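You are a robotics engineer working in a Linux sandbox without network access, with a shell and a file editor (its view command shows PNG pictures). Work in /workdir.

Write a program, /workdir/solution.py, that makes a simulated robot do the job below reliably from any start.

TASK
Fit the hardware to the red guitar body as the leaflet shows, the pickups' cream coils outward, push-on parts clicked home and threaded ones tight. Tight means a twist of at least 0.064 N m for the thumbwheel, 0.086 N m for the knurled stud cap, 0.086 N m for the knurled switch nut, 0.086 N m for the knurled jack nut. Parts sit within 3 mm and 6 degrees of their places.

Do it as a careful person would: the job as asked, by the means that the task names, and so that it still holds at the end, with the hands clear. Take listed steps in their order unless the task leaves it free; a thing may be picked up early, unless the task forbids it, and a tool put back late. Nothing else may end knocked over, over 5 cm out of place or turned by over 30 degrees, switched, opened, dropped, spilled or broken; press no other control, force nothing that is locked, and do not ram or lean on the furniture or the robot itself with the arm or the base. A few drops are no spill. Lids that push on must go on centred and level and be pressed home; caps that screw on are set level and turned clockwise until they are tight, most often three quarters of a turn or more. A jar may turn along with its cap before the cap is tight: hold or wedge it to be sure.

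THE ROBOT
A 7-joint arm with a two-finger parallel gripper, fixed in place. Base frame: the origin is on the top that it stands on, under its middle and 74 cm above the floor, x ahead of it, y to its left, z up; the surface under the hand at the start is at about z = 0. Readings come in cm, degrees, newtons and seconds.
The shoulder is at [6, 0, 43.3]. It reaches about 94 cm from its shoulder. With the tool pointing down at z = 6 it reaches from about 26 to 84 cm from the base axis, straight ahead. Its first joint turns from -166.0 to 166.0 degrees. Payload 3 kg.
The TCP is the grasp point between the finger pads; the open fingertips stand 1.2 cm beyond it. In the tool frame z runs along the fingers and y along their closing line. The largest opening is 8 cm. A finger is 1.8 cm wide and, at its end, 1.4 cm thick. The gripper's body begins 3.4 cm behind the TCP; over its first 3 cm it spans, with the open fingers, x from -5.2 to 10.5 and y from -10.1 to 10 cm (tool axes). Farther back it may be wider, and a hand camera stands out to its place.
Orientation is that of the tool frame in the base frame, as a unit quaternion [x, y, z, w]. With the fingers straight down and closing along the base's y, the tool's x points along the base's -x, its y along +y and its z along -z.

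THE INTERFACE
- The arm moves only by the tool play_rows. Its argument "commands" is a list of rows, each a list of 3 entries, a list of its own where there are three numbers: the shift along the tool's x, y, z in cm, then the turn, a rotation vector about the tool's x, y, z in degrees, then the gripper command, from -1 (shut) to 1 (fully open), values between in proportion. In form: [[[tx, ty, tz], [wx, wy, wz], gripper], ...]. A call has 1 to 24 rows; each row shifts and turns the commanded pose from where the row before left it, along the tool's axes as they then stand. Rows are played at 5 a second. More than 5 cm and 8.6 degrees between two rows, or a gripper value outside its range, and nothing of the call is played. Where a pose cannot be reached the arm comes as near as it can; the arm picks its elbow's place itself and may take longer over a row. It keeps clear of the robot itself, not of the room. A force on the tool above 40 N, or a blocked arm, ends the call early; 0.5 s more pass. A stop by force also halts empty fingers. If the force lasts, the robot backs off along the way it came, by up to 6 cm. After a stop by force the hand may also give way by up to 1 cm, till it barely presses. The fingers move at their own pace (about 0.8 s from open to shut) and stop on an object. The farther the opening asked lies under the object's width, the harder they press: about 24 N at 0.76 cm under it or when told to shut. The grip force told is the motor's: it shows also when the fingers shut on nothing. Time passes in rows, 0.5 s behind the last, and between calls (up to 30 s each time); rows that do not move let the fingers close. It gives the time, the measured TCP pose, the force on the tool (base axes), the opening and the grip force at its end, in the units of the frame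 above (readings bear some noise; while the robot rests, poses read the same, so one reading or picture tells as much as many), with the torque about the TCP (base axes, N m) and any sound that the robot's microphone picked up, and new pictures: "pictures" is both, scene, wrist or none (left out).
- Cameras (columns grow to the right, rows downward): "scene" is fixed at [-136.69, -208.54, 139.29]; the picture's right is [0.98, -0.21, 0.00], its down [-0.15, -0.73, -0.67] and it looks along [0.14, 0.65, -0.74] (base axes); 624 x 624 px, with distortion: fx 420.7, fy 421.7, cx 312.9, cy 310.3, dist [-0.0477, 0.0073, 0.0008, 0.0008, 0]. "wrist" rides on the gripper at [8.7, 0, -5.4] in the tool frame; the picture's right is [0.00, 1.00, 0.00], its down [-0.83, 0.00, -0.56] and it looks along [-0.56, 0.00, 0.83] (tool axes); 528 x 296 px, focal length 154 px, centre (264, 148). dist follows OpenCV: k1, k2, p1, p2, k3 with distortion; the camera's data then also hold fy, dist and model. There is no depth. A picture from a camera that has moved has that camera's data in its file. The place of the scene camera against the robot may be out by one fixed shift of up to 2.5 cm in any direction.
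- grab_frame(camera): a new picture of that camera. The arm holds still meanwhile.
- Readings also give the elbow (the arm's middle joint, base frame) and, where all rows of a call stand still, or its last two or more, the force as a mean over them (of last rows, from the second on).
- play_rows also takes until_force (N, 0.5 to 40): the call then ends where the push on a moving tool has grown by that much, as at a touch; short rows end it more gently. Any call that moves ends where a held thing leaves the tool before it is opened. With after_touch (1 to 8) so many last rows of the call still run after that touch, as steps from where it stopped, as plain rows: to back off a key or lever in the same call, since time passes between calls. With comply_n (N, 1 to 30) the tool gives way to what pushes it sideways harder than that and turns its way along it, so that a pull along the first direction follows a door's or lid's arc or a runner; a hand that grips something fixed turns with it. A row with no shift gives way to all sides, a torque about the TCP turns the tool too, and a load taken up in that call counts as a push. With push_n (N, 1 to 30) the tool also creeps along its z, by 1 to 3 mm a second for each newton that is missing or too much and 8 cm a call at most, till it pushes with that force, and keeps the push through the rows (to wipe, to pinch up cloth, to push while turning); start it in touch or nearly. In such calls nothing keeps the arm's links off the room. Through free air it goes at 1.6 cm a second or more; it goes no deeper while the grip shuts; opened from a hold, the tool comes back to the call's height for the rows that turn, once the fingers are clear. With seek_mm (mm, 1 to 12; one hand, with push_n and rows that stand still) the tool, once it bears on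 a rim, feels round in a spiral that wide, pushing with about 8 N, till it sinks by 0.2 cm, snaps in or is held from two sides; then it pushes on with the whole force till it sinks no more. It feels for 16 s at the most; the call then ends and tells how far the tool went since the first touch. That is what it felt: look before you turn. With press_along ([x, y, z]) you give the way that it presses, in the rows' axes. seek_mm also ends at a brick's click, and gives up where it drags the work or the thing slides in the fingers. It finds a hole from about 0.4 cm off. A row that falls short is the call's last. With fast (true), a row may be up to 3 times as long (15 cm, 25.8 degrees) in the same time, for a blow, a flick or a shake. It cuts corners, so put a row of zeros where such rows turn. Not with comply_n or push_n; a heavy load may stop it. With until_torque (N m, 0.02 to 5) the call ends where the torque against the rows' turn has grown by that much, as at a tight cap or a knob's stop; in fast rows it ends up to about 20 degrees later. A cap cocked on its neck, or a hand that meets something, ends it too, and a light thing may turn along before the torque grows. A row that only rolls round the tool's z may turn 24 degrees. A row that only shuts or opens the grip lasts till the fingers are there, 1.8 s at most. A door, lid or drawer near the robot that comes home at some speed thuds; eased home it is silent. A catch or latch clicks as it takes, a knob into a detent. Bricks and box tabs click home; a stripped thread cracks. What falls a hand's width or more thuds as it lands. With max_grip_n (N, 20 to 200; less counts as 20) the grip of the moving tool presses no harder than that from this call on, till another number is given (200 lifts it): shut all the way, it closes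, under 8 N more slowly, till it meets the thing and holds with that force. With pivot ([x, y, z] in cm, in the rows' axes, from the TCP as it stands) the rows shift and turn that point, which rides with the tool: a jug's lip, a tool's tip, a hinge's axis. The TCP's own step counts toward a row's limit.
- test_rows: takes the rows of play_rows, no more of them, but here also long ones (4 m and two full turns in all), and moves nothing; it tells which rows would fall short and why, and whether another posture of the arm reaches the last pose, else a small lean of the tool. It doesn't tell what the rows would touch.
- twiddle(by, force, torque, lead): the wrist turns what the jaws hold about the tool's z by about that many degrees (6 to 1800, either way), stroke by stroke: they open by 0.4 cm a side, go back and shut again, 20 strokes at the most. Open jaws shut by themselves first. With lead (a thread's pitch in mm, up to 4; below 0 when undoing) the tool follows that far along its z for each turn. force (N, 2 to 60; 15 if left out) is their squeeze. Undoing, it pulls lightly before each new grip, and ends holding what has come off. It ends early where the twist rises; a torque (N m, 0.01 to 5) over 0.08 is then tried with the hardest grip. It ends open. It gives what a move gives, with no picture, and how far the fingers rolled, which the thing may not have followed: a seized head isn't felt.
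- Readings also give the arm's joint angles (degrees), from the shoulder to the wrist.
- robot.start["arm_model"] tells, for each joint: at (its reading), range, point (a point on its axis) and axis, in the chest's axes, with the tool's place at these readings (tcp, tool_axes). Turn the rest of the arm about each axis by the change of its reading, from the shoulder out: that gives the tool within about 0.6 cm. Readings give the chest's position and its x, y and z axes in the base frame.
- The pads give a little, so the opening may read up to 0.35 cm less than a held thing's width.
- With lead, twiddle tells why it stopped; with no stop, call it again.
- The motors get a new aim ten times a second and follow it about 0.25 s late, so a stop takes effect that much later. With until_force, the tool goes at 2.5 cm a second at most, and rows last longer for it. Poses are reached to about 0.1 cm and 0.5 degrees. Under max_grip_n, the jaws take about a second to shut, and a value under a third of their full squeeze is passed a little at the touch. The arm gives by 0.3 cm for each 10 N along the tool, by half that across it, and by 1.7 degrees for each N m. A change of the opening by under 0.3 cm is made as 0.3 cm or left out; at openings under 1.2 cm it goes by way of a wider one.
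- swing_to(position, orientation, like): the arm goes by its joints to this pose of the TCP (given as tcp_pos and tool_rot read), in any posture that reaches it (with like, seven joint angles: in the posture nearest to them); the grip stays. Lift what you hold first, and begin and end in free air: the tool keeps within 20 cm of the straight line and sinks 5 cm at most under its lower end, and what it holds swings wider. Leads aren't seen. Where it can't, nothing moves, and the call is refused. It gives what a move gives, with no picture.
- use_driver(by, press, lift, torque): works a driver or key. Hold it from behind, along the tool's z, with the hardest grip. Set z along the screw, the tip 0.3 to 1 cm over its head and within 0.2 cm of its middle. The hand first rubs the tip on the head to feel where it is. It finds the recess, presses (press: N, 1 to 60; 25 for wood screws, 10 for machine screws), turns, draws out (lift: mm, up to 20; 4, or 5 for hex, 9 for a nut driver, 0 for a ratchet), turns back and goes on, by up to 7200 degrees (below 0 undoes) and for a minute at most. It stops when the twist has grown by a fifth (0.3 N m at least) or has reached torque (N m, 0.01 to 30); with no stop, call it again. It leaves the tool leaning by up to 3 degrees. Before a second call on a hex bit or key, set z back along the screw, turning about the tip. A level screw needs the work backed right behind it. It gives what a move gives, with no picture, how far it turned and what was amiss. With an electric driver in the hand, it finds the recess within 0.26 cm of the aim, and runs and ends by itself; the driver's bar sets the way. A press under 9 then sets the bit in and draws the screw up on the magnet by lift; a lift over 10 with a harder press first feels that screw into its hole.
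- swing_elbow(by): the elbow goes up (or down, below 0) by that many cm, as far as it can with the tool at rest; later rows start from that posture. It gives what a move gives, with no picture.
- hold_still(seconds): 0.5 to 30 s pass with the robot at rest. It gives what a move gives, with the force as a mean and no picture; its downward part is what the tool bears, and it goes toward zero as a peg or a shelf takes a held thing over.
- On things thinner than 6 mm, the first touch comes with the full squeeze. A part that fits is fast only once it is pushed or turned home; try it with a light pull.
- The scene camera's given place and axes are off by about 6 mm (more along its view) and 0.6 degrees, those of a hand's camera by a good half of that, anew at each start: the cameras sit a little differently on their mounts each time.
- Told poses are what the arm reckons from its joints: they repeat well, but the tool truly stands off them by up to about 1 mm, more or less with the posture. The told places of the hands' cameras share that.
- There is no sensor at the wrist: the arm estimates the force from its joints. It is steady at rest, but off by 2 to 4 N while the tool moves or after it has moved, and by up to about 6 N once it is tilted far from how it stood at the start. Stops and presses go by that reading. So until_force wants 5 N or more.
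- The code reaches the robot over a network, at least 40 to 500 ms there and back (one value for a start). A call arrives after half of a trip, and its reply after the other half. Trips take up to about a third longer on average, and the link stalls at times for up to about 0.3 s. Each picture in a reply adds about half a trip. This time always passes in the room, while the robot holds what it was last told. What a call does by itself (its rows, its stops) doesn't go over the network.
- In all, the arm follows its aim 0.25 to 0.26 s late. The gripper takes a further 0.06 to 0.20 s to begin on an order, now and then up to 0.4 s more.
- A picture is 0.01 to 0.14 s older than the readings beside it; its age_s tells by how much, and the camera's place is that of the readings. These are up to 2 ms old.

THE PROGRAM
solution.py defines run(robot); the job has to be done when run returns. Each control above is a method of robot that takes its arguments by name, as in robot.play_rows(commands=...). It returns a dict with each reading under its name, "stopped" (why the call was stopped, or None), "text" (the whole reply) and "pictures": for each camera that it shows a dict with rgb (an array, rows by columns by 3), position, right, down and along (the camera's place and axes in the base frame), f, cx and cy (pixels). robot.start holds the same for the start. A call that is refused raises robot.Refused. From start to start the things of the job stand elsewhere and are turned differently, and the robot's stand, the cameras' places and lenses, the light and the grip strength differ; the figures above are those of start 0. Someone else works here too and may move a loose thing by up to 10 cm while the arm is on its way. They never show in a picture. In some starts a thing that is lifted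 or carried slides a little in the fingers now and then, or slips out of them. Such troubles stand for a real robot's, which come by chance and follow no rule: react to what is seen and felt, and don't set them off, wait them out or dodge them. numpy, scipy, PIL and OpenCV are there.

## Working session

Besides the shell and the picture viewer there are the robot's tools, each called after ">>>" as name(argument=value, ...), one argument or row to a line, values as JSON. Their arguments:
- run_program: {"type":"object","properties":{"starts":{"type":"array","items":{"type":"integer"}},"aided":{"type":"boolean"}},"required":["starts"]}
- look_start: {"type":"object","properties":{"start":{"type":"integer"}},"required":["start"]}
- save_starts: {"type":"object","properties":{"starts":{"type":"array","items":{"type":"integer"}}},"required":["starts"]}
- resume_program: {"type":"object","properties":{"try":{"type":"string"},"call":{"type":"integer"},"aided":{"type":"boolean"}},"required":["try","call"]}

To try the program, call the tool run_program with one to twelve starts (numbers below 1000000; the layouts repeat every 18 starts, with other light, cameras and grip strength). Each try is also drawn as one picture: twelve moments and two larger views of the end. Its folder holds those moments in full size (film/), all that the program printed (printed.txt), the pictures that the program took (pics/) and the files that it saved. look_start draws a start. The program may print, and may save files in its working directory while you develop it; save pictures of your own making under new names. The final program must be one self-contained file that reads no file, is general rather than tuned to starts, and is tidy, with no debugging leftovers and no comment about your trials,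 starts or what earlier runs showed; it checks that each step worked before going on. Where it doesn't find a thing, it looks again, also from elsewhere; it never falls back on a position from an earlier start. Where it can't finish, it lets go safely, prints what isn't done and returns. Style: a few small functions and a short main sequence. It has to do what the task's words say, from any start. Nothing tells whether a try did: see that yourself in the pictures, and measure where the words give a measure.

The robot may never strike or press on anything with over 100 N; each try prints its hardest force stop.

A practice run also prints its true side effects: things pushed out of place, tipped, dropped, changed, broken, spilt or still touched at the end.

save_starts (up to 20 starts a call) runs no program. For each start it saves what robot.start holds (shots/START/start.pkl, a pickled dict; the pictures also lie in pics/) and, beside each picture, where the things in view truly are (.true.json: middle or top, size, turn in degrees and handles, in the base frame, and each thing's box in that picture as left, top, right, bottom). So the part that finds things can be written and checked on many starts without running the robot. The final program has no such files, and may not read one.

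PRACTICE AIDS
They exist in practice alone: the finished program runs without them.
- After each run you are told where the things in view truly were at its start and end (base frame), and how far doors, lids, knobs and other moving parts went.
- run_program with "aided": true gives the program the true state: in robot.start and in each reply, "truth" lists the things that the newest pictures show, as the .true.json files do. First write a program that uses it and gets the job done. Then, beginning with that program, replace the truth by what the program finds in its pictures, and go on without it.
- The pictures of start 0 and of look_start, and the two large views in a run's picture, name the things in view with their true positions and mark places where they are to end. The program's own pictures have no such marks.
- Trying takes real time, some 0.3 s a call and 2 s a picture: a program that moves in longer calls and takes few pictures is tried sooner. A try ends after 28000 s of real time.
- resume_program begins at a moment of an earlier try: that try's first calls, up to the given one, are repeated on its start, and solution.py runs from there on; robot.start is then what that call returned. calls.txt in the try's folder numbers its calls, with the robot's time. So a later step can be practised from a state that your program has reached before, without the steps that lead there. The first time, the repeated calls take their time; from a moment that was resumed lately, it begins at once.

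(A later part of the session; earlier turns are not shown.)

```bash
cd /workdir/dev; cat src/p7_job.py src/dev_hooks.py
```

```text
# ---------------------------------------------------------------- the work

class Fitter:
    """Does the steps of the job, and keeps what it has learnt about the room and the camera."""

    def __init__(self, robot):
        self.arm, self.scene = Arm(robot), Scene()
        self.grey, self.mount, self.surveys, self.empty_views = None, np.zeros(6), 0, []
        self.calibrated, self.body_goal, self.body_settled = False, None, False
        self.failures = 0  # at the present step

    def look(self):
        view = self.arm.view()
        view.mount = self.mount
        if self.grey is not None:
            view.classify(self.grey)
        return view

    def travel(self, goal, joints=None):
        """Bring the hand to a pose: straight if that is near and clear, else over everything by the joints."""
        arm, scene, points = self.arm, self.scene, self.arm.points()
        if joints is None:
            options, strain = postures(goal)
            if not len(options):
                raise Trouble("the arm cannot take that pose")
            joints = options[strain.argmin()]
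        near, line = nearest_posture(goal, arm.joints), between(arm.pose, goal, 1)
        if (near is not None and np.abs(near - joints).max() < 35 and len(line) < 14
                and gap(scene, line, points, steep=3) > min(gap(scene, line[[0, -1]], points, steep=3) - .1, .5)):
            return arm.move(goal, 2)
        for _ in range(3):
            leave, last, arrive = route(scene, arm.pose, arm.joints, goal, joints, points)
            with suppress(Refusal):
                arm.follow(leave)
            if stops := swings(scene, arm.joints, last, points):
                for stop in stops:
                    arm.swing(stop)
                return arm.follow(arrive)
            dbg("reroute")
        raise Trouble("the arm has no clear way")

    def look_round(self, poses):
        """Views from those of the poses that the arm can get to."""
        views = []
        for pose in poses:
            try:
                self.travel(pose)
                views.append(self.look())
            except Trouble as trouble:
                print(f"One viewpoint is left out: {trouble}.")
        return views

    def survey(self):
        """Find everything on the table: first from on high, then from closer by. The viewpoints differ each time."""
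        scene, shift = self.scene, (0, 17, 8)[self.surveys % 3]
        self.surveys += 1
        self.arm.open(8)
        self.travel(viewpoint(heading(self.arm.pose[:2, 3] - SHOULDER[:2]), 33, 30, -34))
        views = self.look_round([viewpoint(azimuth - shift, 33, 30, -34) for azimuth in range(90, -110, -39)]
                                + [viewpoint(azimuth + shift, 45, 38, -12) for azimuth in range(-90, 90, 34)])
        if self.grey is None:
            self.grey = table_colour(views)
            for view in views:
                view.classify(self.grey)
        scene.find_furniture(views)
        self.mount = self.mount if self.mount.any() else views[0].mount
        closer = self.look_round(close_viewpoints(scene, shift))
        views += [scene.shade(view) for view in closer + self.empty_views[-4:]]
        scene.find_parts(views, [kind for kind, _ in STEPS[len(scene.steps_done):]])
        dbg("survey", self.mount, len(views), len(scene.loose), report(scene))

    def calibrate(self):
        """Measure how the camera sits on the hand, by rolling the hand over the body."""
        arm, scene = self.arm, self.scene
        way = best(way_to(scene, scene.body.pose @ at(0, y, 13) @ spin @ pointing_down(), 7, rise=.1, sweep=240, plays=(1,))
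                   for y in (-4, 0, 4) for spin in spins(45))
        if not way:
            raise Trouble("the hand has no room over the body")
        self.travel(way.contact, way.joints)
        views = [self.look()]
        for _ in range(3):
            arm.swing(arm.joints + ROLL * 80)
            views.append(self.look())
        result = fit(views, BODY, scene.body.pose, (1, 1, .05, .1, .1, 15), mount_freedom=MOUNT_PLAY)
        dbg("calibrate", result.mount, result.pose[:3, 3], rotation_vector(result.pose), round(result.support, 2))
        if result.support < .3:
            raise Trouble("the guitar body is not where it was")
        self.mount, scene.body.pose, self.calibrated = result.mount, flat(result.pose), True

    def move_body(self, goal):
        """Take the body by the web between its cavities, and ease it to a new pose."""
        arm, scene, web = self.arm, self.scene, at(np.mean(CAVITIES), 0, 4.55, 90)
        for _ in range(4):
            way = best(way_to(scene, scene.body.pose @ web @ spin @ pointing_down(), 7.2, scene.body, 4.5, plays=(.4,))
                       for spin in spins(180))
            if not way:
                raise Trouble("the hand has no room to move the body")
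            arm.open(way.opening)
            self.travel(way.hover, way.joints)
            self.find_body(self.look(), web)
            error = inv(scene.body.pose) @ goal
            yaw = heading(error[:2, 0])
            dbg("body to go", error[:2, 3], yaw)
            if norm(error[:2, 3]) < .4 and abs(yaw) < 2:
                return
            contact = min(scene.body.pose @ web @ spins(180) @ pointing_down(), key=lambda pose: norm(pose - way.contact))
            arm.move(at(z=4.5) @ contact)
            arm.reach(contact)
            arm.pinch(6.25, .3)
            hold, snug = inv(scene.body.pose) @ arm.pose, arm.opening
            arm.drag(between(scene.body.pose, goal, 9, 1.2) @ hold)
            for _ in range(4):
                if arm.opening > snug + .04:  # the body lags behind the fingers; it comes round when rocked to and fro
                    arm.drag(np.array([goal @ at(.9 * np.sin(row * np.pi / 12)) for row in range(25)]) @ hold)
            scene.body.pose = flat(arm.pose @ inv(hold))
            arm.open(8)
            arm.rise(4.5)

    def make_room(self, cramped=()):
        """Move the body a little if the hand needs it. That is done once, and before the pickups fill the cavities."""
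        if self.body_goal is None:
            self.body_goal = place_for_body(self.scene, cramped)
        if self.body_goal is not self.scene.body.pose:
            self.move_body(self.body_goal)
        self.body_settled = True

    def find_body(self, view, seat):
        if not self.scene.follow_body(view, seat):
            raise Trouble("the guitar body is not where it was")

    def inspect(self, thing):
        """Find a part by looking at its place from several sides."""
        self.arm.open(8)
        views = [self.scene.shade(view) for view in self.look_round(side_views(self.scene, thing))]
        if not views or not self.scene.find_again(views, thing):
            self.empty_views += views[:2]
            raise Trouble(f"the {thing.kind.name} is not where it was")

    def approach(self, kind, seat):
        """Bring the open hand over a part of this kind, making sure by sight of where it lies."""
        arm, scene = self.arm, self.scene
        things = [thing for thing in scene.loose if thing.kind is kind]
        if not things:
            raise Trouble(f"the {kind.name} is not in sight")
        for thing in things if self.failures else ():
            self.inspect(thing)
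        plan = plan_step(scene, things, seat)
        arm.open(plan.take.opening)
        self.travel(*vantage(scene, plan.take))
        for attempt in range(5):
            before = plan.thing.pose
            if not scene.find_again([self.look()], plan.thing):
                self.inspect(plan.thing)
            change = inv(before) @ plan.thing.pose
            steady = attempt and norm(change[:3, 3]) < .15 and (kind.period == 15 or abs(wrap(heading(change[:2, 0]), kind.period)) < 5)
            plan = plan if steady else plan_step(scene, [plan.thing], seat)
            dbg("plan", kind.name, steady, round(plan.cost, 1), plan.final, plan.take.contact[:3, 3], plan.take.contact[:3, 2], round(plan.take.opening, 2))
            arm.open(plan.take.opening)
            self.travel(plan.take.hover, plan.take.joints)
            if steady:
                return plan
        raise Trouble(f"the {kind.name} cannot be made out")

    def see_load(self, view, freedom, sags=(0,)):
        """Correct by sight how the part lies in the fingers; it may have sunk in them by one of `sags`."""
        tool, load = self.arm.pose, self.arm.load
        result = best_fit([view], load.kind, [at(z=-sag) @ tool @ load.pose for sag in sags],
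                          freedom=freedom, frame=at(z=tool[2, 3]) @ flat(tool))
        dbg("held", len(sags), (inv(flat(tool)) @ (result.pose - tool @ load.pose))[:3, 3], rotation_vector(inv(tool) @ result.pose @ inv(load.pose)), "support", round(result.support, 2), off(load.kind, result.pose))
        if result.support > .35 and result.pose[2, 3] < (tool @ load.pose)[2, 3] + .05:
            load.pose = inv(tool) @ result.pose

    def take(self, plan):
        arm, scene = self.arm, self.scene
        arm.settle(plan.take.hover)
        try:
            arm.reach(plan.take.contact)
            arm.pinch(plan.grip.width, .14 if plan.final else .5)
        except Trouble:
            scene.dead_ends.append(plan.take.contact)
            arm.open(plan.take.opening)
            arm.move(plan.take.hover, 1)
            raise
        x, _, z = (inv(arm.pose) @ plan.take.contact)[:3, 3]
        arm.load = Thing(plan.thing.kind, at(x, 0, z) @ inv(plan.grip.pose))
        scene.loose.remove(plan.thing)
        if plan.thing.pose[2, 3] == PEG_TOP:
            scene.pegs.append(plan.thing)
        self.see_load(self.look(), PINCHED)
        arm.move(plan.take.hover, .7)

    def put_down(self, way):
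        """Set what the hand holds on the table."""
        arm, load = self.arm, self.arm.load
        self.travel(way.hover, way.joints)
        arm.feel(way.contact)
        self.scene.loose.append(Thing(load.kind, flat(arm.pose @ load.pose)))
        arm.open(way.opening)
        arm.move(way.hover, 1)

    def fetch(self, kind, seat):
        """Get a part into the hand, with a grip that suits its seat; one that lies awkwardly is moved first."""
        for _ in range(4):
            try:
                plan = self.approach(kind, seat)
            except Cramped:
                if self.body_settled:
                    raise
                self.make_room([thing for thing in self.scene.loose if thing.kind is kind])
                continue
            self.take(plan)
            if plan.final:
                return plan.place
            self.put_down(plan.place)
        raise Trouble(f"the {kind.name} cannot be gripped the right way")

    def aim(self, way, seat):
        """See how the part lies in the fingers and where its seat is; give the pose that holds the one over the other."""
        arm, load, view = self.arm, self.arm.load, self.look()
        self.see_load(view, CARRIED, (0, .35, .7))
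        view.hide(apply(arm.pose, corners(load)))
        self.find_body(view, seat)
        part, goal = way.hover @ load.pose @ inv(load.kind.upend), self.scene.body.pose @ seat
        keyed = load.kind.period > 15 and load.kind is not TIP
        yaw = wrap(heading(goal[:2, 0]) - heading(part[:2, 0]), load.kind.period) * keyed
        return at(*goal[:2, 3], HOVER, yaw) @ at(*-part[:3, 3]) @ way.hover

    def place(self, way, seat):
        """Set the part in the hand on its seat, press it down and let go."""
        arm, kind, descent = self.arm, self.arm.load.kind, way.hover[2, 3] - way.contact[2, 3]
        dropped = descent < HOVER - seat[2, 3] - kind.rest - .05
        self.travel(way.hover, way.joints)
        arm.clicks = 0
        for _ in range(3):
            hover = self.aim(way, seat)
            contact = at(z=-descent) @ hover
            arm.settle(hover)
            arm.feel(at(z=0 if dropped else -.6) @ contact)
            dbg("touch", kind.name, bool(arm.stopped), dropped, (arm.pose - contact)[:3, 3])
            if arm.pose[2, 3] > contact[2, 3] + .28:
                arm.press(9, seek_mm=3)
                dbg("sought", (arm.pose - contact)[:3, 3])
            if arm.clicks or arm.pose[2, 3] < contact[2, 3] + .28:
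                break
            arm.move(hover, 1)
        else:
            raise Trouble(f"the {kind.name} does not go onto its seat")
        if not dropped and not arm.clicks:
            arm.press(kind.click or 5, 9 if kind.click else 3)
            dbg("pressed", arm.clicks, (arm.pose - contact)[:3, 3])
        arm.open(way.opening)
        arm.move(hover, 1)

    def over_seat(self, way, seat):
        """Bring the empty hand over a seat; give the way's contact, corrected by sight."""
        self.arm.open(way.opening)
        self.travel(way.hover, way.joints)
        self.find_body(self.look(), seat)
        contact = at(*(self.scene.body.pose @ seat - way.contact)[:2, 3]) @ way.contact
        self.arm.settle(at(z=3) @ contact)
        return contact

    def tighten(self, kind, seat):
        """Spin a threaded part down to near the end, twist it until it bears the torque, and snug it up."""
        arm, scene = self.arm, self.scene
        contacts = scene.body.pose @ seat @ at(z=kind.twist_at) @ spins(15) @ pointing_down()
        for sweep in (270, 180, 120, 60):
            if way := best(way_to(scene, contact, 2 * kind.radius, sweep=sweep, plays=(.85,)) for contact in contacts):
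                break
        else:
            raise Trouble(f"the hand has no room to turn the {kind.name}")
        contact = self.over_seat(way, seat)
        arm.reach(contact)
        joints, width, strokes = arm.joints, 2 * kind.radius, int(np.ceil(kind.turns * 360 / sweep))
        for done in range(strokes):
            arm.stroke(at(z=kind.rest * (1 - done / strokes) / 2) @ contact, joints, (kind.turns * 360 - 25) / strokes, width, LIGHT_GRIP)
        for _ in range(kind.turns * 6 + 4):
            tight = arm.twist(contact, joints, 60, kind.torque * 1.25)
            dbg("twist", tight, arm.text.split("rolled:")[1][:6].strip(), (arm.pose - contact)[:3, 3])
            if tight:
                arm.stroke(contact, joints, 60, width, FIRM_GRIP)
                return arm.rise(3)
        raise Trouble(f"the {kind.name} does not get tight")

    def click_home(self, kind, seat):
        arm, scene = self.arm, self.scene
        height = apply(kind.upend, kind.points)[:, 2].max()
        ways = [(grip.cost, way_to(scene, scene.body.pose @ seat @ spin @ grip.pose, kind.span, plays=(0,)))
                for grip in grips(kind.span, height, pitches=LEANS) for spin in spins(180 if kind.span else 30)]
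        way = best(way._replace(cost=way.cost + cost) for cost, way in ways if way)
        if not way:
            raise Trouble(f"the hand has no room to press the {kind.name}")
        arm.open(way.opening)
        self.travel(way.hover, way.joints)
        arm.feel(at(z=-.5) @ way.contact)
        dbg("click touch", (arm.pose - way.contact)[:3, 3])
        for force in np.linspace(kind.click, 30, 3):
            if arm.pose[2, 3] < way.contact[2, 3] - .3:
                break
            arm.press(force, 9)
            dbg("click", force, arm.clicks, (arm.pose - way.contact)[:3, 3])
            if arm.clicks:
                break
        height = arm.pose[2, 3] - way.contact[2, 3]
        arm.move(way.hover, 1)
        if not -.3 < height < (.25 if arm.clicks else .15):
            raise Trouble(f"the {kind.name} does not click home")

    def is_seated(self, kind, seat):
        """Look whether a part sits on its seat; one that is to be turned or pushed home may still stand proud."""
        scene, slack = self.scene, .55 if kind.click else kind.rest
        way = next(filter(None, (way_to_place(scene, kind, seat, grip) for grip in kind.grips)), None)
        if not way:
            raise Trouble(f"the hand has no room at the seat of the {kind.name}")
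        self.arm.open(way.opening)
        self.travel(*vantage(scene, way))
        view = self.look()
        if not scene.follow_body(deepcopy(view), seat):
            return False
        due = scene.body.pose @ seat
        result = best_fit([view], kind, [due @ at(z=z) @ kind.upend for z in {0, slack}], freedom=(.15, .15, .3, 0, 0, 4), frame=due)
        error = inv(due) @ result.pose @ inv(kind.upend)
        dbg("seated", kind.name, error[:3, 3], round(heading(error[:2, 0]), 1), "support", round(result.support, 2), "like", round(likeness([view], kind, result.pose), 2), off(kind, due @ kind.upend))
        return (result.support + likeness([view], kind, result.pose) > .7 and norm(error[:2, 3]) < .3
                and -.35 < error[2, 3] < slack + .3 and abs(heading(error[:2, 0])) < 5)

    def let_go(self):
        """Get the hand empty and clear of things; what it holds is set down on the table."""
        arm = self.arm
        if arm.load:
            held = Thing(arm.load.kind, arm.pose @ arm.load.pose)
            way = way_to_put_down(self.scene, held, Grip(inv(arm.load.pose), arm.opening, 0), held.kind.grips[0])
            if not way:
                raise Trouble(f"there is no place to put the {held.kind.name} down")
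            self.put_down(way)
        elif not arm.aim:
            arm.open(arm.opening + .8)
        if arm.pose[2, 3] < 11:
            ways_out = at(z=3) @ arm.pose, arm.pose @ at(z=-3)
            arm.feel(max(ways_out, key=lambda pose: gap(self.scene, between(arm.pose, pose, 1)[1:], arm.points())), 15, .6)

    def do_step(self, kind, seat):
        """Fit one part, and check it."""
        self.arm.clicks = 0
        if self.failures:
            self.let_go()
        if not (self.failures and self.calibrated and self.is_seated(kind, seat)):
            if self.failures or not self.surveys:
                self.survey()
            if not self.calibrated:
                self.calibrate()
            if kind is PICKUP and not self.body_settled:
                self.make_room()
            self.place(self.fetch(kind, seat), seat)
        if kind.turns:
            self.tighten(kind, seat)
        elif kind.click:
            self.click_home(kind, seat)
        elif not self.is_seated(kind, seat):
            raise Trouble(f"the {kind.name} does not sit right")
        dbg("check", (kind.turns or kind.click) and self.is_seated(kind, seat))
        self.scene.steps_done.append((kind, seat))

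    def withdraw(self):
        """Leave the hand empty, open and well over the body."""
        arm = self.arm
        try:
            self.let_go()
        except Trouble:
            arm.feel(at(z=FINGERTIP - arm.pose[2, 3]) @ arm.pose)
            arm.open(arm.opening + 1)
            arm.rise(8)
        arm.open(8)
        if self.scene.body:
            self.travel(self.scene.body.pose @ at(0, -5, 30, 90) @ pointing_down(-30) @ at(-8.7, 0, 5.4))


def run(robot):
    fitter = Fitter(robot)
    done = fitter.scene.steps_done
    dbg_resume(fitter)
    while len(done) < len(STEPS) and fitter.failures < 6:
        try:
            dbg_step(fitter, fitter.failures)
            fitter.do_step(*STEPS[len(done)])
            fitter.failures = 0
        except Trouble as trouble:
            print(f"At the {STEPS[len(done)][0].name}: {trouble}.")
            dbg("TROUBLE", trouble)
            fitter.failures += 1
    try:
        fitter.withdraw()
    except Trouble as trouble:
        print(f"The hand stays where it is: {trouble}.")
    left = [kind.name for kind, _ in STEPS[len(done):]]
    print(f"Not fitted: {', '.join(left)}." if left else "All the hardware is fitted.")
    dbg(fitter.look() and "end")


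# ================================================================ development only
import base64, pickle, time, traceback
np.set_printoptions(precision=2, suppress=True, linewidth=250)
_dbg, _D = open('dbg.txt', 'w'), dict(calls=0, pics=[], truth=[], states={}, t0=time.time())
_NAMES = {'thumbwheel': WHEEL, 'tailpiece': TAILPIECE, 'knurled stud cap': CAP, 'saddle bridge': BRIDGE, 'pickup': PICKUP, 'pickup ring': RING,
          'switch disc': DISC, 'knurled switch nut': SWITCH_NUT, 'switch tip': TIP, 'jack plate': JACK_PLATE, 'knurled jack nut': JACK_NUT,
          'control plate': CONTROL_PLATE, 'tone knob': CREAM_KNOB, 'volume knob': BLACK_KNOB, 'guitar body': BODY, 'parts board': BOARD, 'leaflet': LEAFLET}
_KINDS = {k.name: k for k in _NAMES.values()}
def dbg(*a): print(*a, file=_dbg, flush=True)
def off(kind, pose):
    ts = [t for t in _D['truth'] if _NAMES.get(t['name']) is kind]
    if not ts: return ''
    c = apply(pose, (0, 0, kind.height / 2))
    t = min(ts, key=lambda t: norm(np.array(t['centre']) - c))
    return f"| off {(c - t['centre'])[:2]} foot {pose[2, 3] - t['foot_top_z'][0]:.2f} yaw {wrap(heading(pose[:2, 0]) - t['yaw'] - 90 * (kind is TIP), kind.period) * (kind.period > 15):.1f} tilt {t.get('tilt')}"
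def where(kind, pose):
    ts = [t for p in _D['pics'] for t in p['truth'] if _NAMES.get(t['name']) is kind]
    d = min([norm(np.array(t['centre'][:2]) - pose[:2, 3]) for t in ts], default=-1)
    return f"WRONG {d:.1f}" if d > .7 else ''
def report(scene): return f"body {scene.body.pose[:2, 3]} {heading(scene.body.pose[:2, 0]):.1f} boards {[b.pose[:2, 3] for b in scene.boards]}"
def _pack(f):
    sc = f.scene; th = lambda ts: [(t.kind.name, t.pose.tolist()) for t in ts]
    return dict(table=([float(x) for x in sc.table.kind.blocks[0]], sc.table.pose.tolist()), body=sc.body.pose.tolist(), leaflet=sc.leaflet and sc.leaflet.pose.tolist(), boards=th(sc.boards),
                loose=th(sc.loose), pegs=th(sc.pegs), done=len(sc.steps_done), grey=f.grey.tolist(), mount=f.mount.tolist(), aim=float(f.arm.aim), calls=_D['calls'])
def dbg_step(f, failures):
    n = len(f.scene.steps_done); kind, seat = STEPS[n]; _D['fitter'] = f
    if f.scene.body and not failures: _D['states'][n] = _pack(f)
    dbg(f"==== step {n} {kind.name} call {_D['calls']} real {time.time() - _D['t0']:.0f}")
    if n == STOP_AT: raise KeyError('development stop')
    if NEG and n and not failures:
        try: dbg('EMPTY', f.is_seated(kind, seat))
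        except Trouble as t: dbg('EMPTY trouble', t)
def _unpack(sc, d):
    th = lambda ts: [Thing(_KINDS[n], np.array(p)) for n, p in ts]
    sc.table = Thing(Kind('table', [Block(*d['table'][0][:7], TABLE)]), np.array(d['table'][1])); sc.body = Thing(BODY, np.array(d['body'])); sc.leaflet = Thing(LEAFLET, np.array(d['leaflet']))
    sc.boards, sc.loose, sc.pegs, sc.steps_done = th(d['boards']), th(d['loose']), th(d['pegs']), STEPS[:d['done']]
    return sc
def dbg_resume(f):
    _D['fitter'] = f
    if RESUME is None: return False
    d = RESUME; _unpack(f.scene, d); f.grey, f.mount, f.arm.aim, f.surveys = np.array(d['grey'], 'f4'), np.array(d['mount']), d['aim'], 1; _D['calls'] += d['calls'] - 1; f.calibrated, f.body_settled = True, d['done'] > 6
    return True
class _Proxy:
    SKIP = ('clock', 'tcp_pos', 'tool_rot', 'force', 'moment', 'width', 'grasp_force', 'joint', 'elbow', 'chest', 'truth', 'mean', 'stopped')
    def __init__(s, robot): s._r = robot; s.Refused = robot.Refused; s.start = robot.start; s._last = None
    def __getattr__(s, name):
        def call(**k):
            try: r = getattr(s._r, name)(**k)
            except s.Refused as e: dbg('  . REFUSED', name, {a: b for a, b in k.items() if a != 'commands'}, e); raise
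            _D['calls'] += 1
            if name == 'grab_frame':
                l, f = s._last, _D.get('fitter'); _D['truth'] = r.get('truth') or []; load = f and f.arm.load
                _D['pics'].append(dict(pic=r['pictures']['wrist'], tcp=np.array(l['tcp_pos']), R=Rotation.from_quat(l['tool_rot']).as_matrix(), q=l['joint angles'], width=l['width'], truth=_D['truth'], call=_D['calls'],
                                       by=[x.name for x in traceback.extract_stack()[-6:-3]], step=f and len(f.scene.steps_done), load=load and (load.kind.name, load.pose.copy()), body=f and f.scene.body and f.scene.body.pose.copy(), mount=f and f.mount.copy()))
                dbg(f"  . pic {len(_D['pics']) - 1}")
            else:
                s._last = r
                ex = ' / '.join(x for x in r['text'].split('\n') if not x.startswith(s.SKIP))[:200]
                if name != 'hold_still' or ex or r['stopped']:
                    dbg(f"  . {_D['calls']} t{r['clock']} {name}", len(k.get('commands', ())) or '', {a: round(b, 3) for a, b in k.items() if a not in ('commands', 'position', 'orientation', 'like', 'press_along')} or '', np.array(r['tcp_pos']), 'F', r['force'], 'w', r['width'], 'g', r['grasp_force'], 'q', np.int32(r['joint angles']), (r['stopped'] or '')[:110], ex)
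            return r
        return call
_run = run
def run(robot):
    try: _run(_Proxy(robot))
    except KeyError as e: dbg(repr(e))
    except Exception: dbg(traceback.format_exc()); print(traceback.format_exc()[-600:])
    finally:
        pickle.dump(_D['pics'], open('log.pkl', 'wb')); pickle.dump(_D['states'], open('states.pkl', 'wb')); dbg('real', round(time.time() - _D['t0']), 'cpu', round(time.process_time()))
```

```bash
cd /workdir/dev; cat src/p1_geometry.py src/p2_models.py
```

```text
"""Fits the hardware to the red guitar body, in the order of the leaflet.

Lengths are in cm and angles in degrees. A pose is a 4x4 matrix, in the base frame unless said otherwise.
"""
from collections import namedtuple
from contextlib import suppress
from copy import deepcopy
from dataclasses import dataclass, field
from functools import lru_cache
from itertools import islice, product

import cv2
import numpy as np
from scipy.interpolate import CubicSpline
from scipy.ndimage import gaussian_filter1d
from scipy.optimize import least_squares, linear_sum_assignment
from scipy.spatial import cKDTree
from scipy.spatial.transform import Rotation
from scipy.special import expit

inv, norm = np.linalg.inv, np.linalg.norm


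class Trouble(Exception):
    """Something did not go as it should; the step may be tried again."""


class Cramped(Trouble):
    """There is no room for the hand to take a part."""


class Refusal(Trouble):
    """The robot would not make a move, or not all of it."""


# ---------------------------------------------------------------- geometry

X, Y, Z = range(3)


def turn(axis, degrees):
    """Turn about one axis; an array of angles gives an array of poses."""
    angle = np.radians(degrees)
    pose = np.tile(np.eye(4), np.shape(angle) + (1, 1))
    i, j = (axis + 1) % 3, (axis + 2) % 3
    pose[..., i, i] = pose[..., j, j] = np.cos(angle)
    pose[..., j, i], pose[..., i, j] = np.sin(angle), -np.sin(angle)
    return pose


def spins(period):
    return turn(Z, np.arange(0, 360, period))


def at(x=0.0, y=0.0, z=0.0, yaw=0.0):
    pose = turn(Z, yaw)
    pose[:3, 3] = x, y, z
    return pose


def motion(values):
    """Pose of a shift (three numbers) and a rotation vector (three more)."""
    pose = at(*values[:3])
    pose[:3, :3] = Rotation.from_rotvec(values[3:6], degrees=True).as_matrix()
    return pose


def rotation_vector(pose):
    return Rotation.from_matrix(pose[:3, :3]).as_rotvec(degrees=True)


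def apply(pose, points):
    return np.asarray(points) @ pose[:3, :3].T + pose[:3, 3]


def unit(vectors):
    return vectors / norm(vectors, axis=-1, keepdims=True)


def wrap(degrees, period=360):
    return (degrees + period / 2) % period - period / 2


def heading(vector):
    return np.degrees(np.arctan2(vector[1], vector[0]))


def lattice(*axes):
    return np.stack(np.meshgrid(*axes, indexing="ij"), -1)


def raised(xy, z):
    return np.concatenate([xy, np.broadcast_to(z, xy.shape[:-1])[..., None]], -1)


def flat(pose):
    """The pose on the table that lies under this one."""
    return at(*pose[:2, 3], 0, heading(pose[:2, 0]))


def between(start, goal, step, degrees=8):
    """Poses on the straight way from one pose to another, at most `step` and `degrees` apart."""
    shift, twist = goal[:3, 3] - start[:3, 3], rotation_vector(inv(start) @ goal)
    shares = np.linspace(0, 1, 2 + int(max(norm(shift) / step, norm(twist) / degrees)))
    return np.array([at(*shift * share) @ start @ motion([0, 0, 0, *twist * share]) for share in shares])


def pointing_down(pitch=0.0):
    """Fingers down and closing along y, the camera looking along +x; a negative pitch raises the camera."""
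    return turn(Y, 180 - pitch)


class Block(namedtuple("Block", "x y half_x half_y radius bottom top colour")):
    """An upright prism with rounded corners. One without a colour is a hole in those before it."""

    def outside(self, xy):
        """Signed distance from the rim, seen from above."""
        excess = np.abs(xy - (self.x, self.y)) - (self.half_x - self.radius, self.half_y - self.radius)
        return norm(np.maximum(excess, 0), axis=-1) + np.minimum(excess.max(-1), 0) - self.radius

    def rim(self):
        """Points along the rim, anticlockwise."""
        angles = np.radians(np.arange(3, 366, 6))
        outward = np.c_[np.cos(angles), np.sin(angles)]
        corners = np.sign(outward) * (self.half_x - self.radius, self.half_y - self.radius)
        return evenly(corners + self.radius * outward + (self.x, self.y))


class Slab:
    """An upright prism with a smooth outline through the given points."""

    def __init__(self, points, bottom, top, colour):
        self.bottom, self.top, self.colour = bottom, top, colour
        knots = np.r_[0, np.cumsum(norm(np.diff(points, axis=0), axis=1) ** 0.5)]
        curve = CubicSpline(knots, points)(np.linspace(0, knots[-1], 600))
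        self.outline = evenly(np.vstack([curve, curve[:1]]), 500)
        self.tree = cKDTree(self.outline)
        self.outward = unit(np.roll(self.outline, -1, 0) - np.roll(self.outline, 1, 0))[:, ::-1] * (1, -1)

    def outside(self, xy):
        distance, nearest = self.tree.query(xy)
        return distance * np.sign(((xy - self.outline[nearest]) * self.outward[nearest]).sum(-1))

    def rim(self):
        return self.outline[::2]


def evenly(loop, count=None):
    """Evenly spaced points along a line that ends where it began."""
    length = np.r_[0, np.cumsum(norm(np.diff(loop, axis=0), axis=1))]
    places = np.linspace(0, length[-1], count or int(np.clip(length[-1] / 0.15, 12, 90)), endpoint=False)
    return np.stack([np.interp(places, length, column) for column in loop.T], 1)


def disc(radius, bottom, top, colour, x=0.0, y=0.0):
    return Block(x, y, radius, radius, radius, bottom, top, colour)


def hole(radius, top, x=0.0, y=0.0):
    return disc(radius, top, top, None, x, y)


# ---------------------------------------------------------------- the things

TABLE, RED, WOOD, BRASS, ORANGE, CREAM, CHROME, BLACK = range(8)
LIGHT, PALE, GLINT = 8, 9, 10  # all but TABLE and BLACK; BRASS, CREAM or CHROME; CHROME or a bright spot on grey
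TINTS = np.array([  # log brightness, red over green and green over blue, each relative to the table
    (0, 0, 0), (-.18, .68, .06), (.03, .29, .40), (.1, .27, .76), (-.04, .53, .58), (.56, .1, .26),
    (.6, .03, .05), (-.68, .04, .05)])
BOARD_TOP, PEG_TOP, BODY_TOP = 0.8, 1.7, 4.2
FINGERTIP = 1.2

# The tool's pose in the frame of the part. With `aside`, the hand stands off to one side and the jaws sweep the part in.
Grip = namedtuple("Grip", "pose width cost aside", defaults=[0.0])


@dataclass(eq=False)
class Kind:
    """A thing as it lies at rest: the origin is under its middle."""
    name: str
    blocks: list
    period: int = 360                  # it looks the same after this turn
    grips: list = field(default_factory=list)
    pegged: bool = False               # it waits on the pegs of a board
    drop: float = 0.0                  # it may be let go this far over its seat
    rest: float = 0.0                  # how far over its seat it stands before it is pushed or turned home
    turns: int = 0                     # length of its thread
    torque: float = 0.0                # twist that counts as tight, N m
    twist_at: float = 0.0              # height of the TCP over its seat for the last turns
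    click: float = 0.0                 # push that clicks it home, N
    span: float = 0.0                  # opening at which the fingertips press on it
    upend: np.ndarray = field(default_factory=lambda: np.eye(4))  # its frame, seen from its seat
    hull: np.ndarray = None            # points that span its silhouette, if it has no flat face on top

    def __post_init__(self):
        self.solids = [block for block in self.blocks if block.colour is not None]
        self.points = np.vstack([raised(block.rim()[::2], z) for block in self.solids for z in (block.bottom, block.top)])
        self.radius, self.height = norm(self.points[:, :2], axis=1).max(), self.points[:, 2].max()


@dataclass(eq=False)
class Thing:
    kind: Kind
    pose: np.ndarray


def grips(width, sole, x=0.0, y=0.0, yaw=0.0, pitches=(0,), cost=0.0):
    """Ways to pinch a part at (x, y), with the lowest edge of the fingers `sole` over its foot."""
    ways = []
    for pitch in pitches:
        tool = pointing_down(pitch) @ at(-.6 * np.clip(pitch / 45, -1, 1), 0, -.8)
        lowest = apply(tool, [(-.9, 0, FINGERTIP), (.9, 0, FINGERTIP)])[:, 2].min()
        ways.append(Grip(at(x, y, sole - lowest, yaw) @ tool, width, cost + abs(pitch) / 10))
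    return ways


@lru_cache(None)
def rough_grips(kind):
    """Further ways to get hold of a part in an awkward place, good only for moving it; the easiest first."""
    ways = []
    for yaw in np.arange(0, 360, 7.5 if kind.radius < 2 else 90):
        long, width, _ = np.ptp(apply(at(yaw=-yaw), kind.points), axis=0)
        room = min(3.6 - width / 2, 2.8)
        for along, aside in product((0, -1, 1), (0, -.5, .5, -1, 1)):
            x, y = at(yaw=yaw)[:2, 0] * along * np.clip(long / 2 - 1.3, .5, 4)
            ways += [way._replace(aside=aside * room) for way in
                     grips(width, min(kind.height / 10, .15), x, y, yaw, (0, 25, -25, -45, -52),
                           cost=2 * abs(along) + abs(aside * room) + 2 * (kind is TIP) * width) if room > 0]
    return sorted(ways, key=lambda way: way.cost)


def lying(profile, lean):
    """Pose and surface points of a turned shape, given as (height, radius) pairs, that lies on its side."""
    length, radius = np.max(profile, axis=0)
    pose = at(z=radius * 0.92) @ turn(Y, 90 - lean) @ at(z=-length / 2)
    spins = turn(Z, np.arange(0, 360, 15))
    return pose, apply(pose, np.vstack([spins[:, :3, :3] @ (r, 0, z) for z, r in profile]))


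LEANS = (0, -15, 15, -30, -45)


def on_peg(width, below):
    """Grips that reach below a part while it is on its peg, and grips for when it lies flat."""
    return grips(width, -below, pitches=(0, 15)) + grips(width, .03, pitches=(0, 15), cost=2)


WHEEL = Kind("thumbwheel", [disc(.88, 0, .4, BRASS), hole(.25, .4)], 15, on_peg(1.75, .5),
             pegged=True, rest=.4, turns=6, torque=.064, twist_at=1.05)
TAILPIECE = Kind("tailpiece", [Block(0, 0, 5, .85, .85, 0, .8, CHROME), hole(.35, .8, -4.1), hole(.35, .8, 4.1),
                               Block(0, 0, 2.88, .8, .1, .8, 1.4, CHROME)], 180, grips(1.7, .15, pitches=LEANS))
CAP = Kind("stud cap", [disc(.8, 0, 1.05, GLINT), disc(.68, 1.05, 1.25, GLINT)], 15,
           grips(1.55, .4) + grips(1.55, .1, pitches=LEANS[1:]), rest=.33, turns=3, torque=.086, twist_at=1.95)
BRIDGE = Kind("bridge", [Block(0, 0, 4.3, .6, .6, 0, .7, PALE), hole(.24, .7, -3.7), hole(.24, .7, 3.7),
                         Block(0, 0, 3.1, .6, .1, .7, 1.0, PALE), Block(0, 0, 3.05, .22, .05, 1.0, 1.25, PALE)],
              180, grips(1.2, .15, pitches=LEANS))
PICKUP = Kind("pickup", [Block(-.95, 0, .95, 3.45, .95, 0, 2.3, BLACK), Block(.95, 0, .95, 3.45, .95, 0, 2.3, CREAM)]
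              + [disc(.27, 2.3, 2.3, CHROME, -.95, y) for y in np.arange(-2.5, 3)], 360,
              [way for yaw in range(0, 360, 90) for way in grips(3.8 if yaw % 180 else 6.9, 1.4, yaw=yaw, pitches=LEANS[:3])],
              drop=.6)
RING = Kind("pickup ring", [Block(0, 0, 2.3, 4.45, .4, 0, .7, CREAM), Block(0, 0, 1.93, 3.5, .1, .7, .7, None)], 180,
            grips(.9, .3, y=-3.98) + grips(.9, .3, y=3.98), pegged=True, drop=.75, rest=.05, click=20, span=7.2)
DISC = Kind("switch disc", [disc(1.7, 0, .2, CREAM), hole(.62, .2)], 15, on_peg(3.35, .2), pegged=True, drop=.3)
SWITCH_NUT = Kind("switch nut", [disc(.98, 0, .6, BRASS), hole(.6, .6)], 15, on_peg(1.95, .3),
                  pegged=True, rest=.52, turns=6, torque=.086, twist_at=1.38)
JACK_PLATE = Kind("jack plate", [Block(0, 0, 1.8, 1.8, .5, 0, .2, BLACK), hole(.5, .2)], 90, on_peg(3.6, .2),
                  pegged=True, drop=.3)
JACK_NUT = Kind("jack nut", [disc(.83, 0, .6, CHROME), hole(.5, .6)], 15, on_peg(1.7, .3),
                pegged=True, rest=.52, turns=6, torque=.086, twist_at=1.38)
CONTROL_PLATE = Kind("control plate", [Block(0, 0, 7.9, 1.7, 1.7, 0, .2, CHROME)]
                     + [hole(.48, .2, x) for x in (-6, -2, 2, 6)], 180,
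                     [way for x in (0, -4, 4, -6, 6) for way in grips(3.4, -.2, x, cost=abs(x) / 4)
                      + grips(3.4, .03, x, cost=3 + abs(x) / 4)], pegged=True, drop=.8)
CREAM_KNOB, BLACK_KNOB = (
    Kind(name, [disc(1.2, 0, 1.2, colour), disc(1.1, 1.2, 1.4, colour), disc(.7, 1.4, 1.4, BRASS)], 15,
         grips(2.4, .7) + grips(2.4, .45, pitches=LEANS[1:]), drop=.2, rest=.1, click=14)
    for name, colour in (("cream knob", CREAM), ("black knob", BLACK)))
TIP_AT_REST, TIP_HULL = lying([(0, .37), (1.28, .51), (1.68, .3)], 5)
TIP = Kind("switch tip", [Block(0, 0, .85, .48, .4, 0, .95, ORANGE)], 360,
           [Grip(at(.3, 0, .52) @ pointing_down(-50) @ at(.6, 0, -.9), 1.0, 0)],
           rest=.25, click=14, upend=inv(TIP_AT_REST), hull=TIP_HULL)

POSTS, STUDS = [(-5.91, 3.7), (-5.91, -3.7)], [(-10.51, 4.1), (-10.51, -4.1)]
SWITCH, JACK, CAVITIES = (15.09, 9.95), (-16.7, 6.6), (-1.53, 8.69)
CONTROLS = at(-8.72, -10.84, BODY_TOP, 8)
SHAFTS = [tuple(apply(CONTROLS, (x, 0, 0))[:2]) for x in (-6, -2, 2, 6)]
OUTLINE = [
    (19.0, 2.9), (17.9, 3.7), (16.9, 5.5), (17.73, 7.35), (20.48, 8.96), (21.52, 10.95), (20.16, 12.55), (16.25, 13.64),
    (11.04, 12.58), (6.38, 11.06), (1.75, 11.78), (-3.2, 14.66), (-9.1, 16.24), (-14.51, 15.21), (-18.44, 11.92),
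    (-20.73, 6.88), (-21.41, .07), (-20.44, -6.79), (-18.15, -11.87), (-14.37, -15.13), (-9.42, -16.26), (-3.53, -14.91),
    (.65, -12.15), (4.86, -10.69), (9.48, -11.71), (13.57, -12.65), (17.19, -11.63), (18.18, -10.36), (17.62, -8.67),
    (15.69, -7.67), (14.41, -6.09), (15.28, -4.18), (17.7, -3.68), (19.1, -2.9)]
BODY = Kind("guitar body", [Slab(OUTLINE, 0, BODY_TOP, RED)]
            + [Block(x, 0, 2, 3.55, .3, BODY_TOP, BODY_TOP, None) for x in CAVITIES]
            + [Block(16.3, 0, 4, 2.75, .4, BODY_TOP, BODY_TOP, None)])
FITTINGS = Kind("fittings of the body", [disc(.45, BODY_TOP, 6.2, CHROME, *xy) for xy in POSTS + STUDS]
                + [disc(.45, BODY_TOP, 5.4, BRASS, *xy) for xy in SHAFTS]
                + [disc(.6, BODY_TOP, 6.35, CHROME, *SWITCH), disc(.5, BODY_TOP, 5.05, CHROME, *JACK)]
                + [disc(.8, 1.4, 2.8, CHROME, *xy) for xy in ((-22, 0), (22.1, 10.8))])
BOARD = Kind("parts board", [Block(0, 0, 8, 8.5, .05, 0, BOARD_TOP, LIGHT)], 180)
LEAFLET_FOOT = Kind("leaflet", [Block(0, 0, 21, 7, .1, 0, 0, LIGHT)], 180)
LEAFLET = Kind("leaflet", [Block(0, 8.8 + z * .29, 22.5, 11.2 - z * .29, .1, z - 2, z, LIGHT) for z in range(2, 30, 2)],
               hull=np.array([(x, z * .577, z) for x in (-21, 21) for z in (0, 26.4)]))
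STAND = Kind("robot stand", [disc(11, 0, 7, BLACK), Block(-2.42, 4.3, 17.08, 17.4, .1, 7, 10, BLACK),
                             Block(6, 0, 10.4, 9.6, 9.6, 10, 30, BLACK)])

SEARCH_ORDER = ([CONTROL_PLATE], [RING], [PICKUP], [TAILPIECE, BRIDGE], [DISC], [JACK_PLATE],
                [CREAM_KNOB, BLACK_KNOB, WHEEL, SWITCH_NUT, TIP, CAP, JACK_NUT])
STEPS = (  # what the leaflet shows: each part with its seat in the frame of the body
    [(WHEEL, at(*xy, 4.7)) for xy in POSTS] + [(TAILPIECE, at(STUDS[0][0], 0, 4.6, 90))]
    + [(CAP, at(*xy, 5.4)) for xy in STUDS] + [(BRIDGE, at(POSTS[0][0], 0, 5.1, 90))]
    + [(PICKUP, at(CAVITIES[0], 0, 2.9, 180)), (PICKUP, at(CAVITIES[1], 0, 2.9))]
    + [(RING, at(x, 0, BODY_TOP)) for x in CAVITIES]
    + [(DISC, at(*SWITCH, BODY_TOP)), (SWITCH_NUT, at(*SWITCH, 4.4)), (TIP, at(*SWITCH, 5.45))]
    + [(JACK_PLATE, at(*JACK, BODY_TOP)), (JACK_NUT, at(*JACK, 4.4)), (CONTROL_PLATE, CONTROLS)]
    + [(kind, at(*xy, 4.6)) for kind, xy in zip((CREAM_KNOB, BLACK_KNOB) * 2, SHAFTS)])
```

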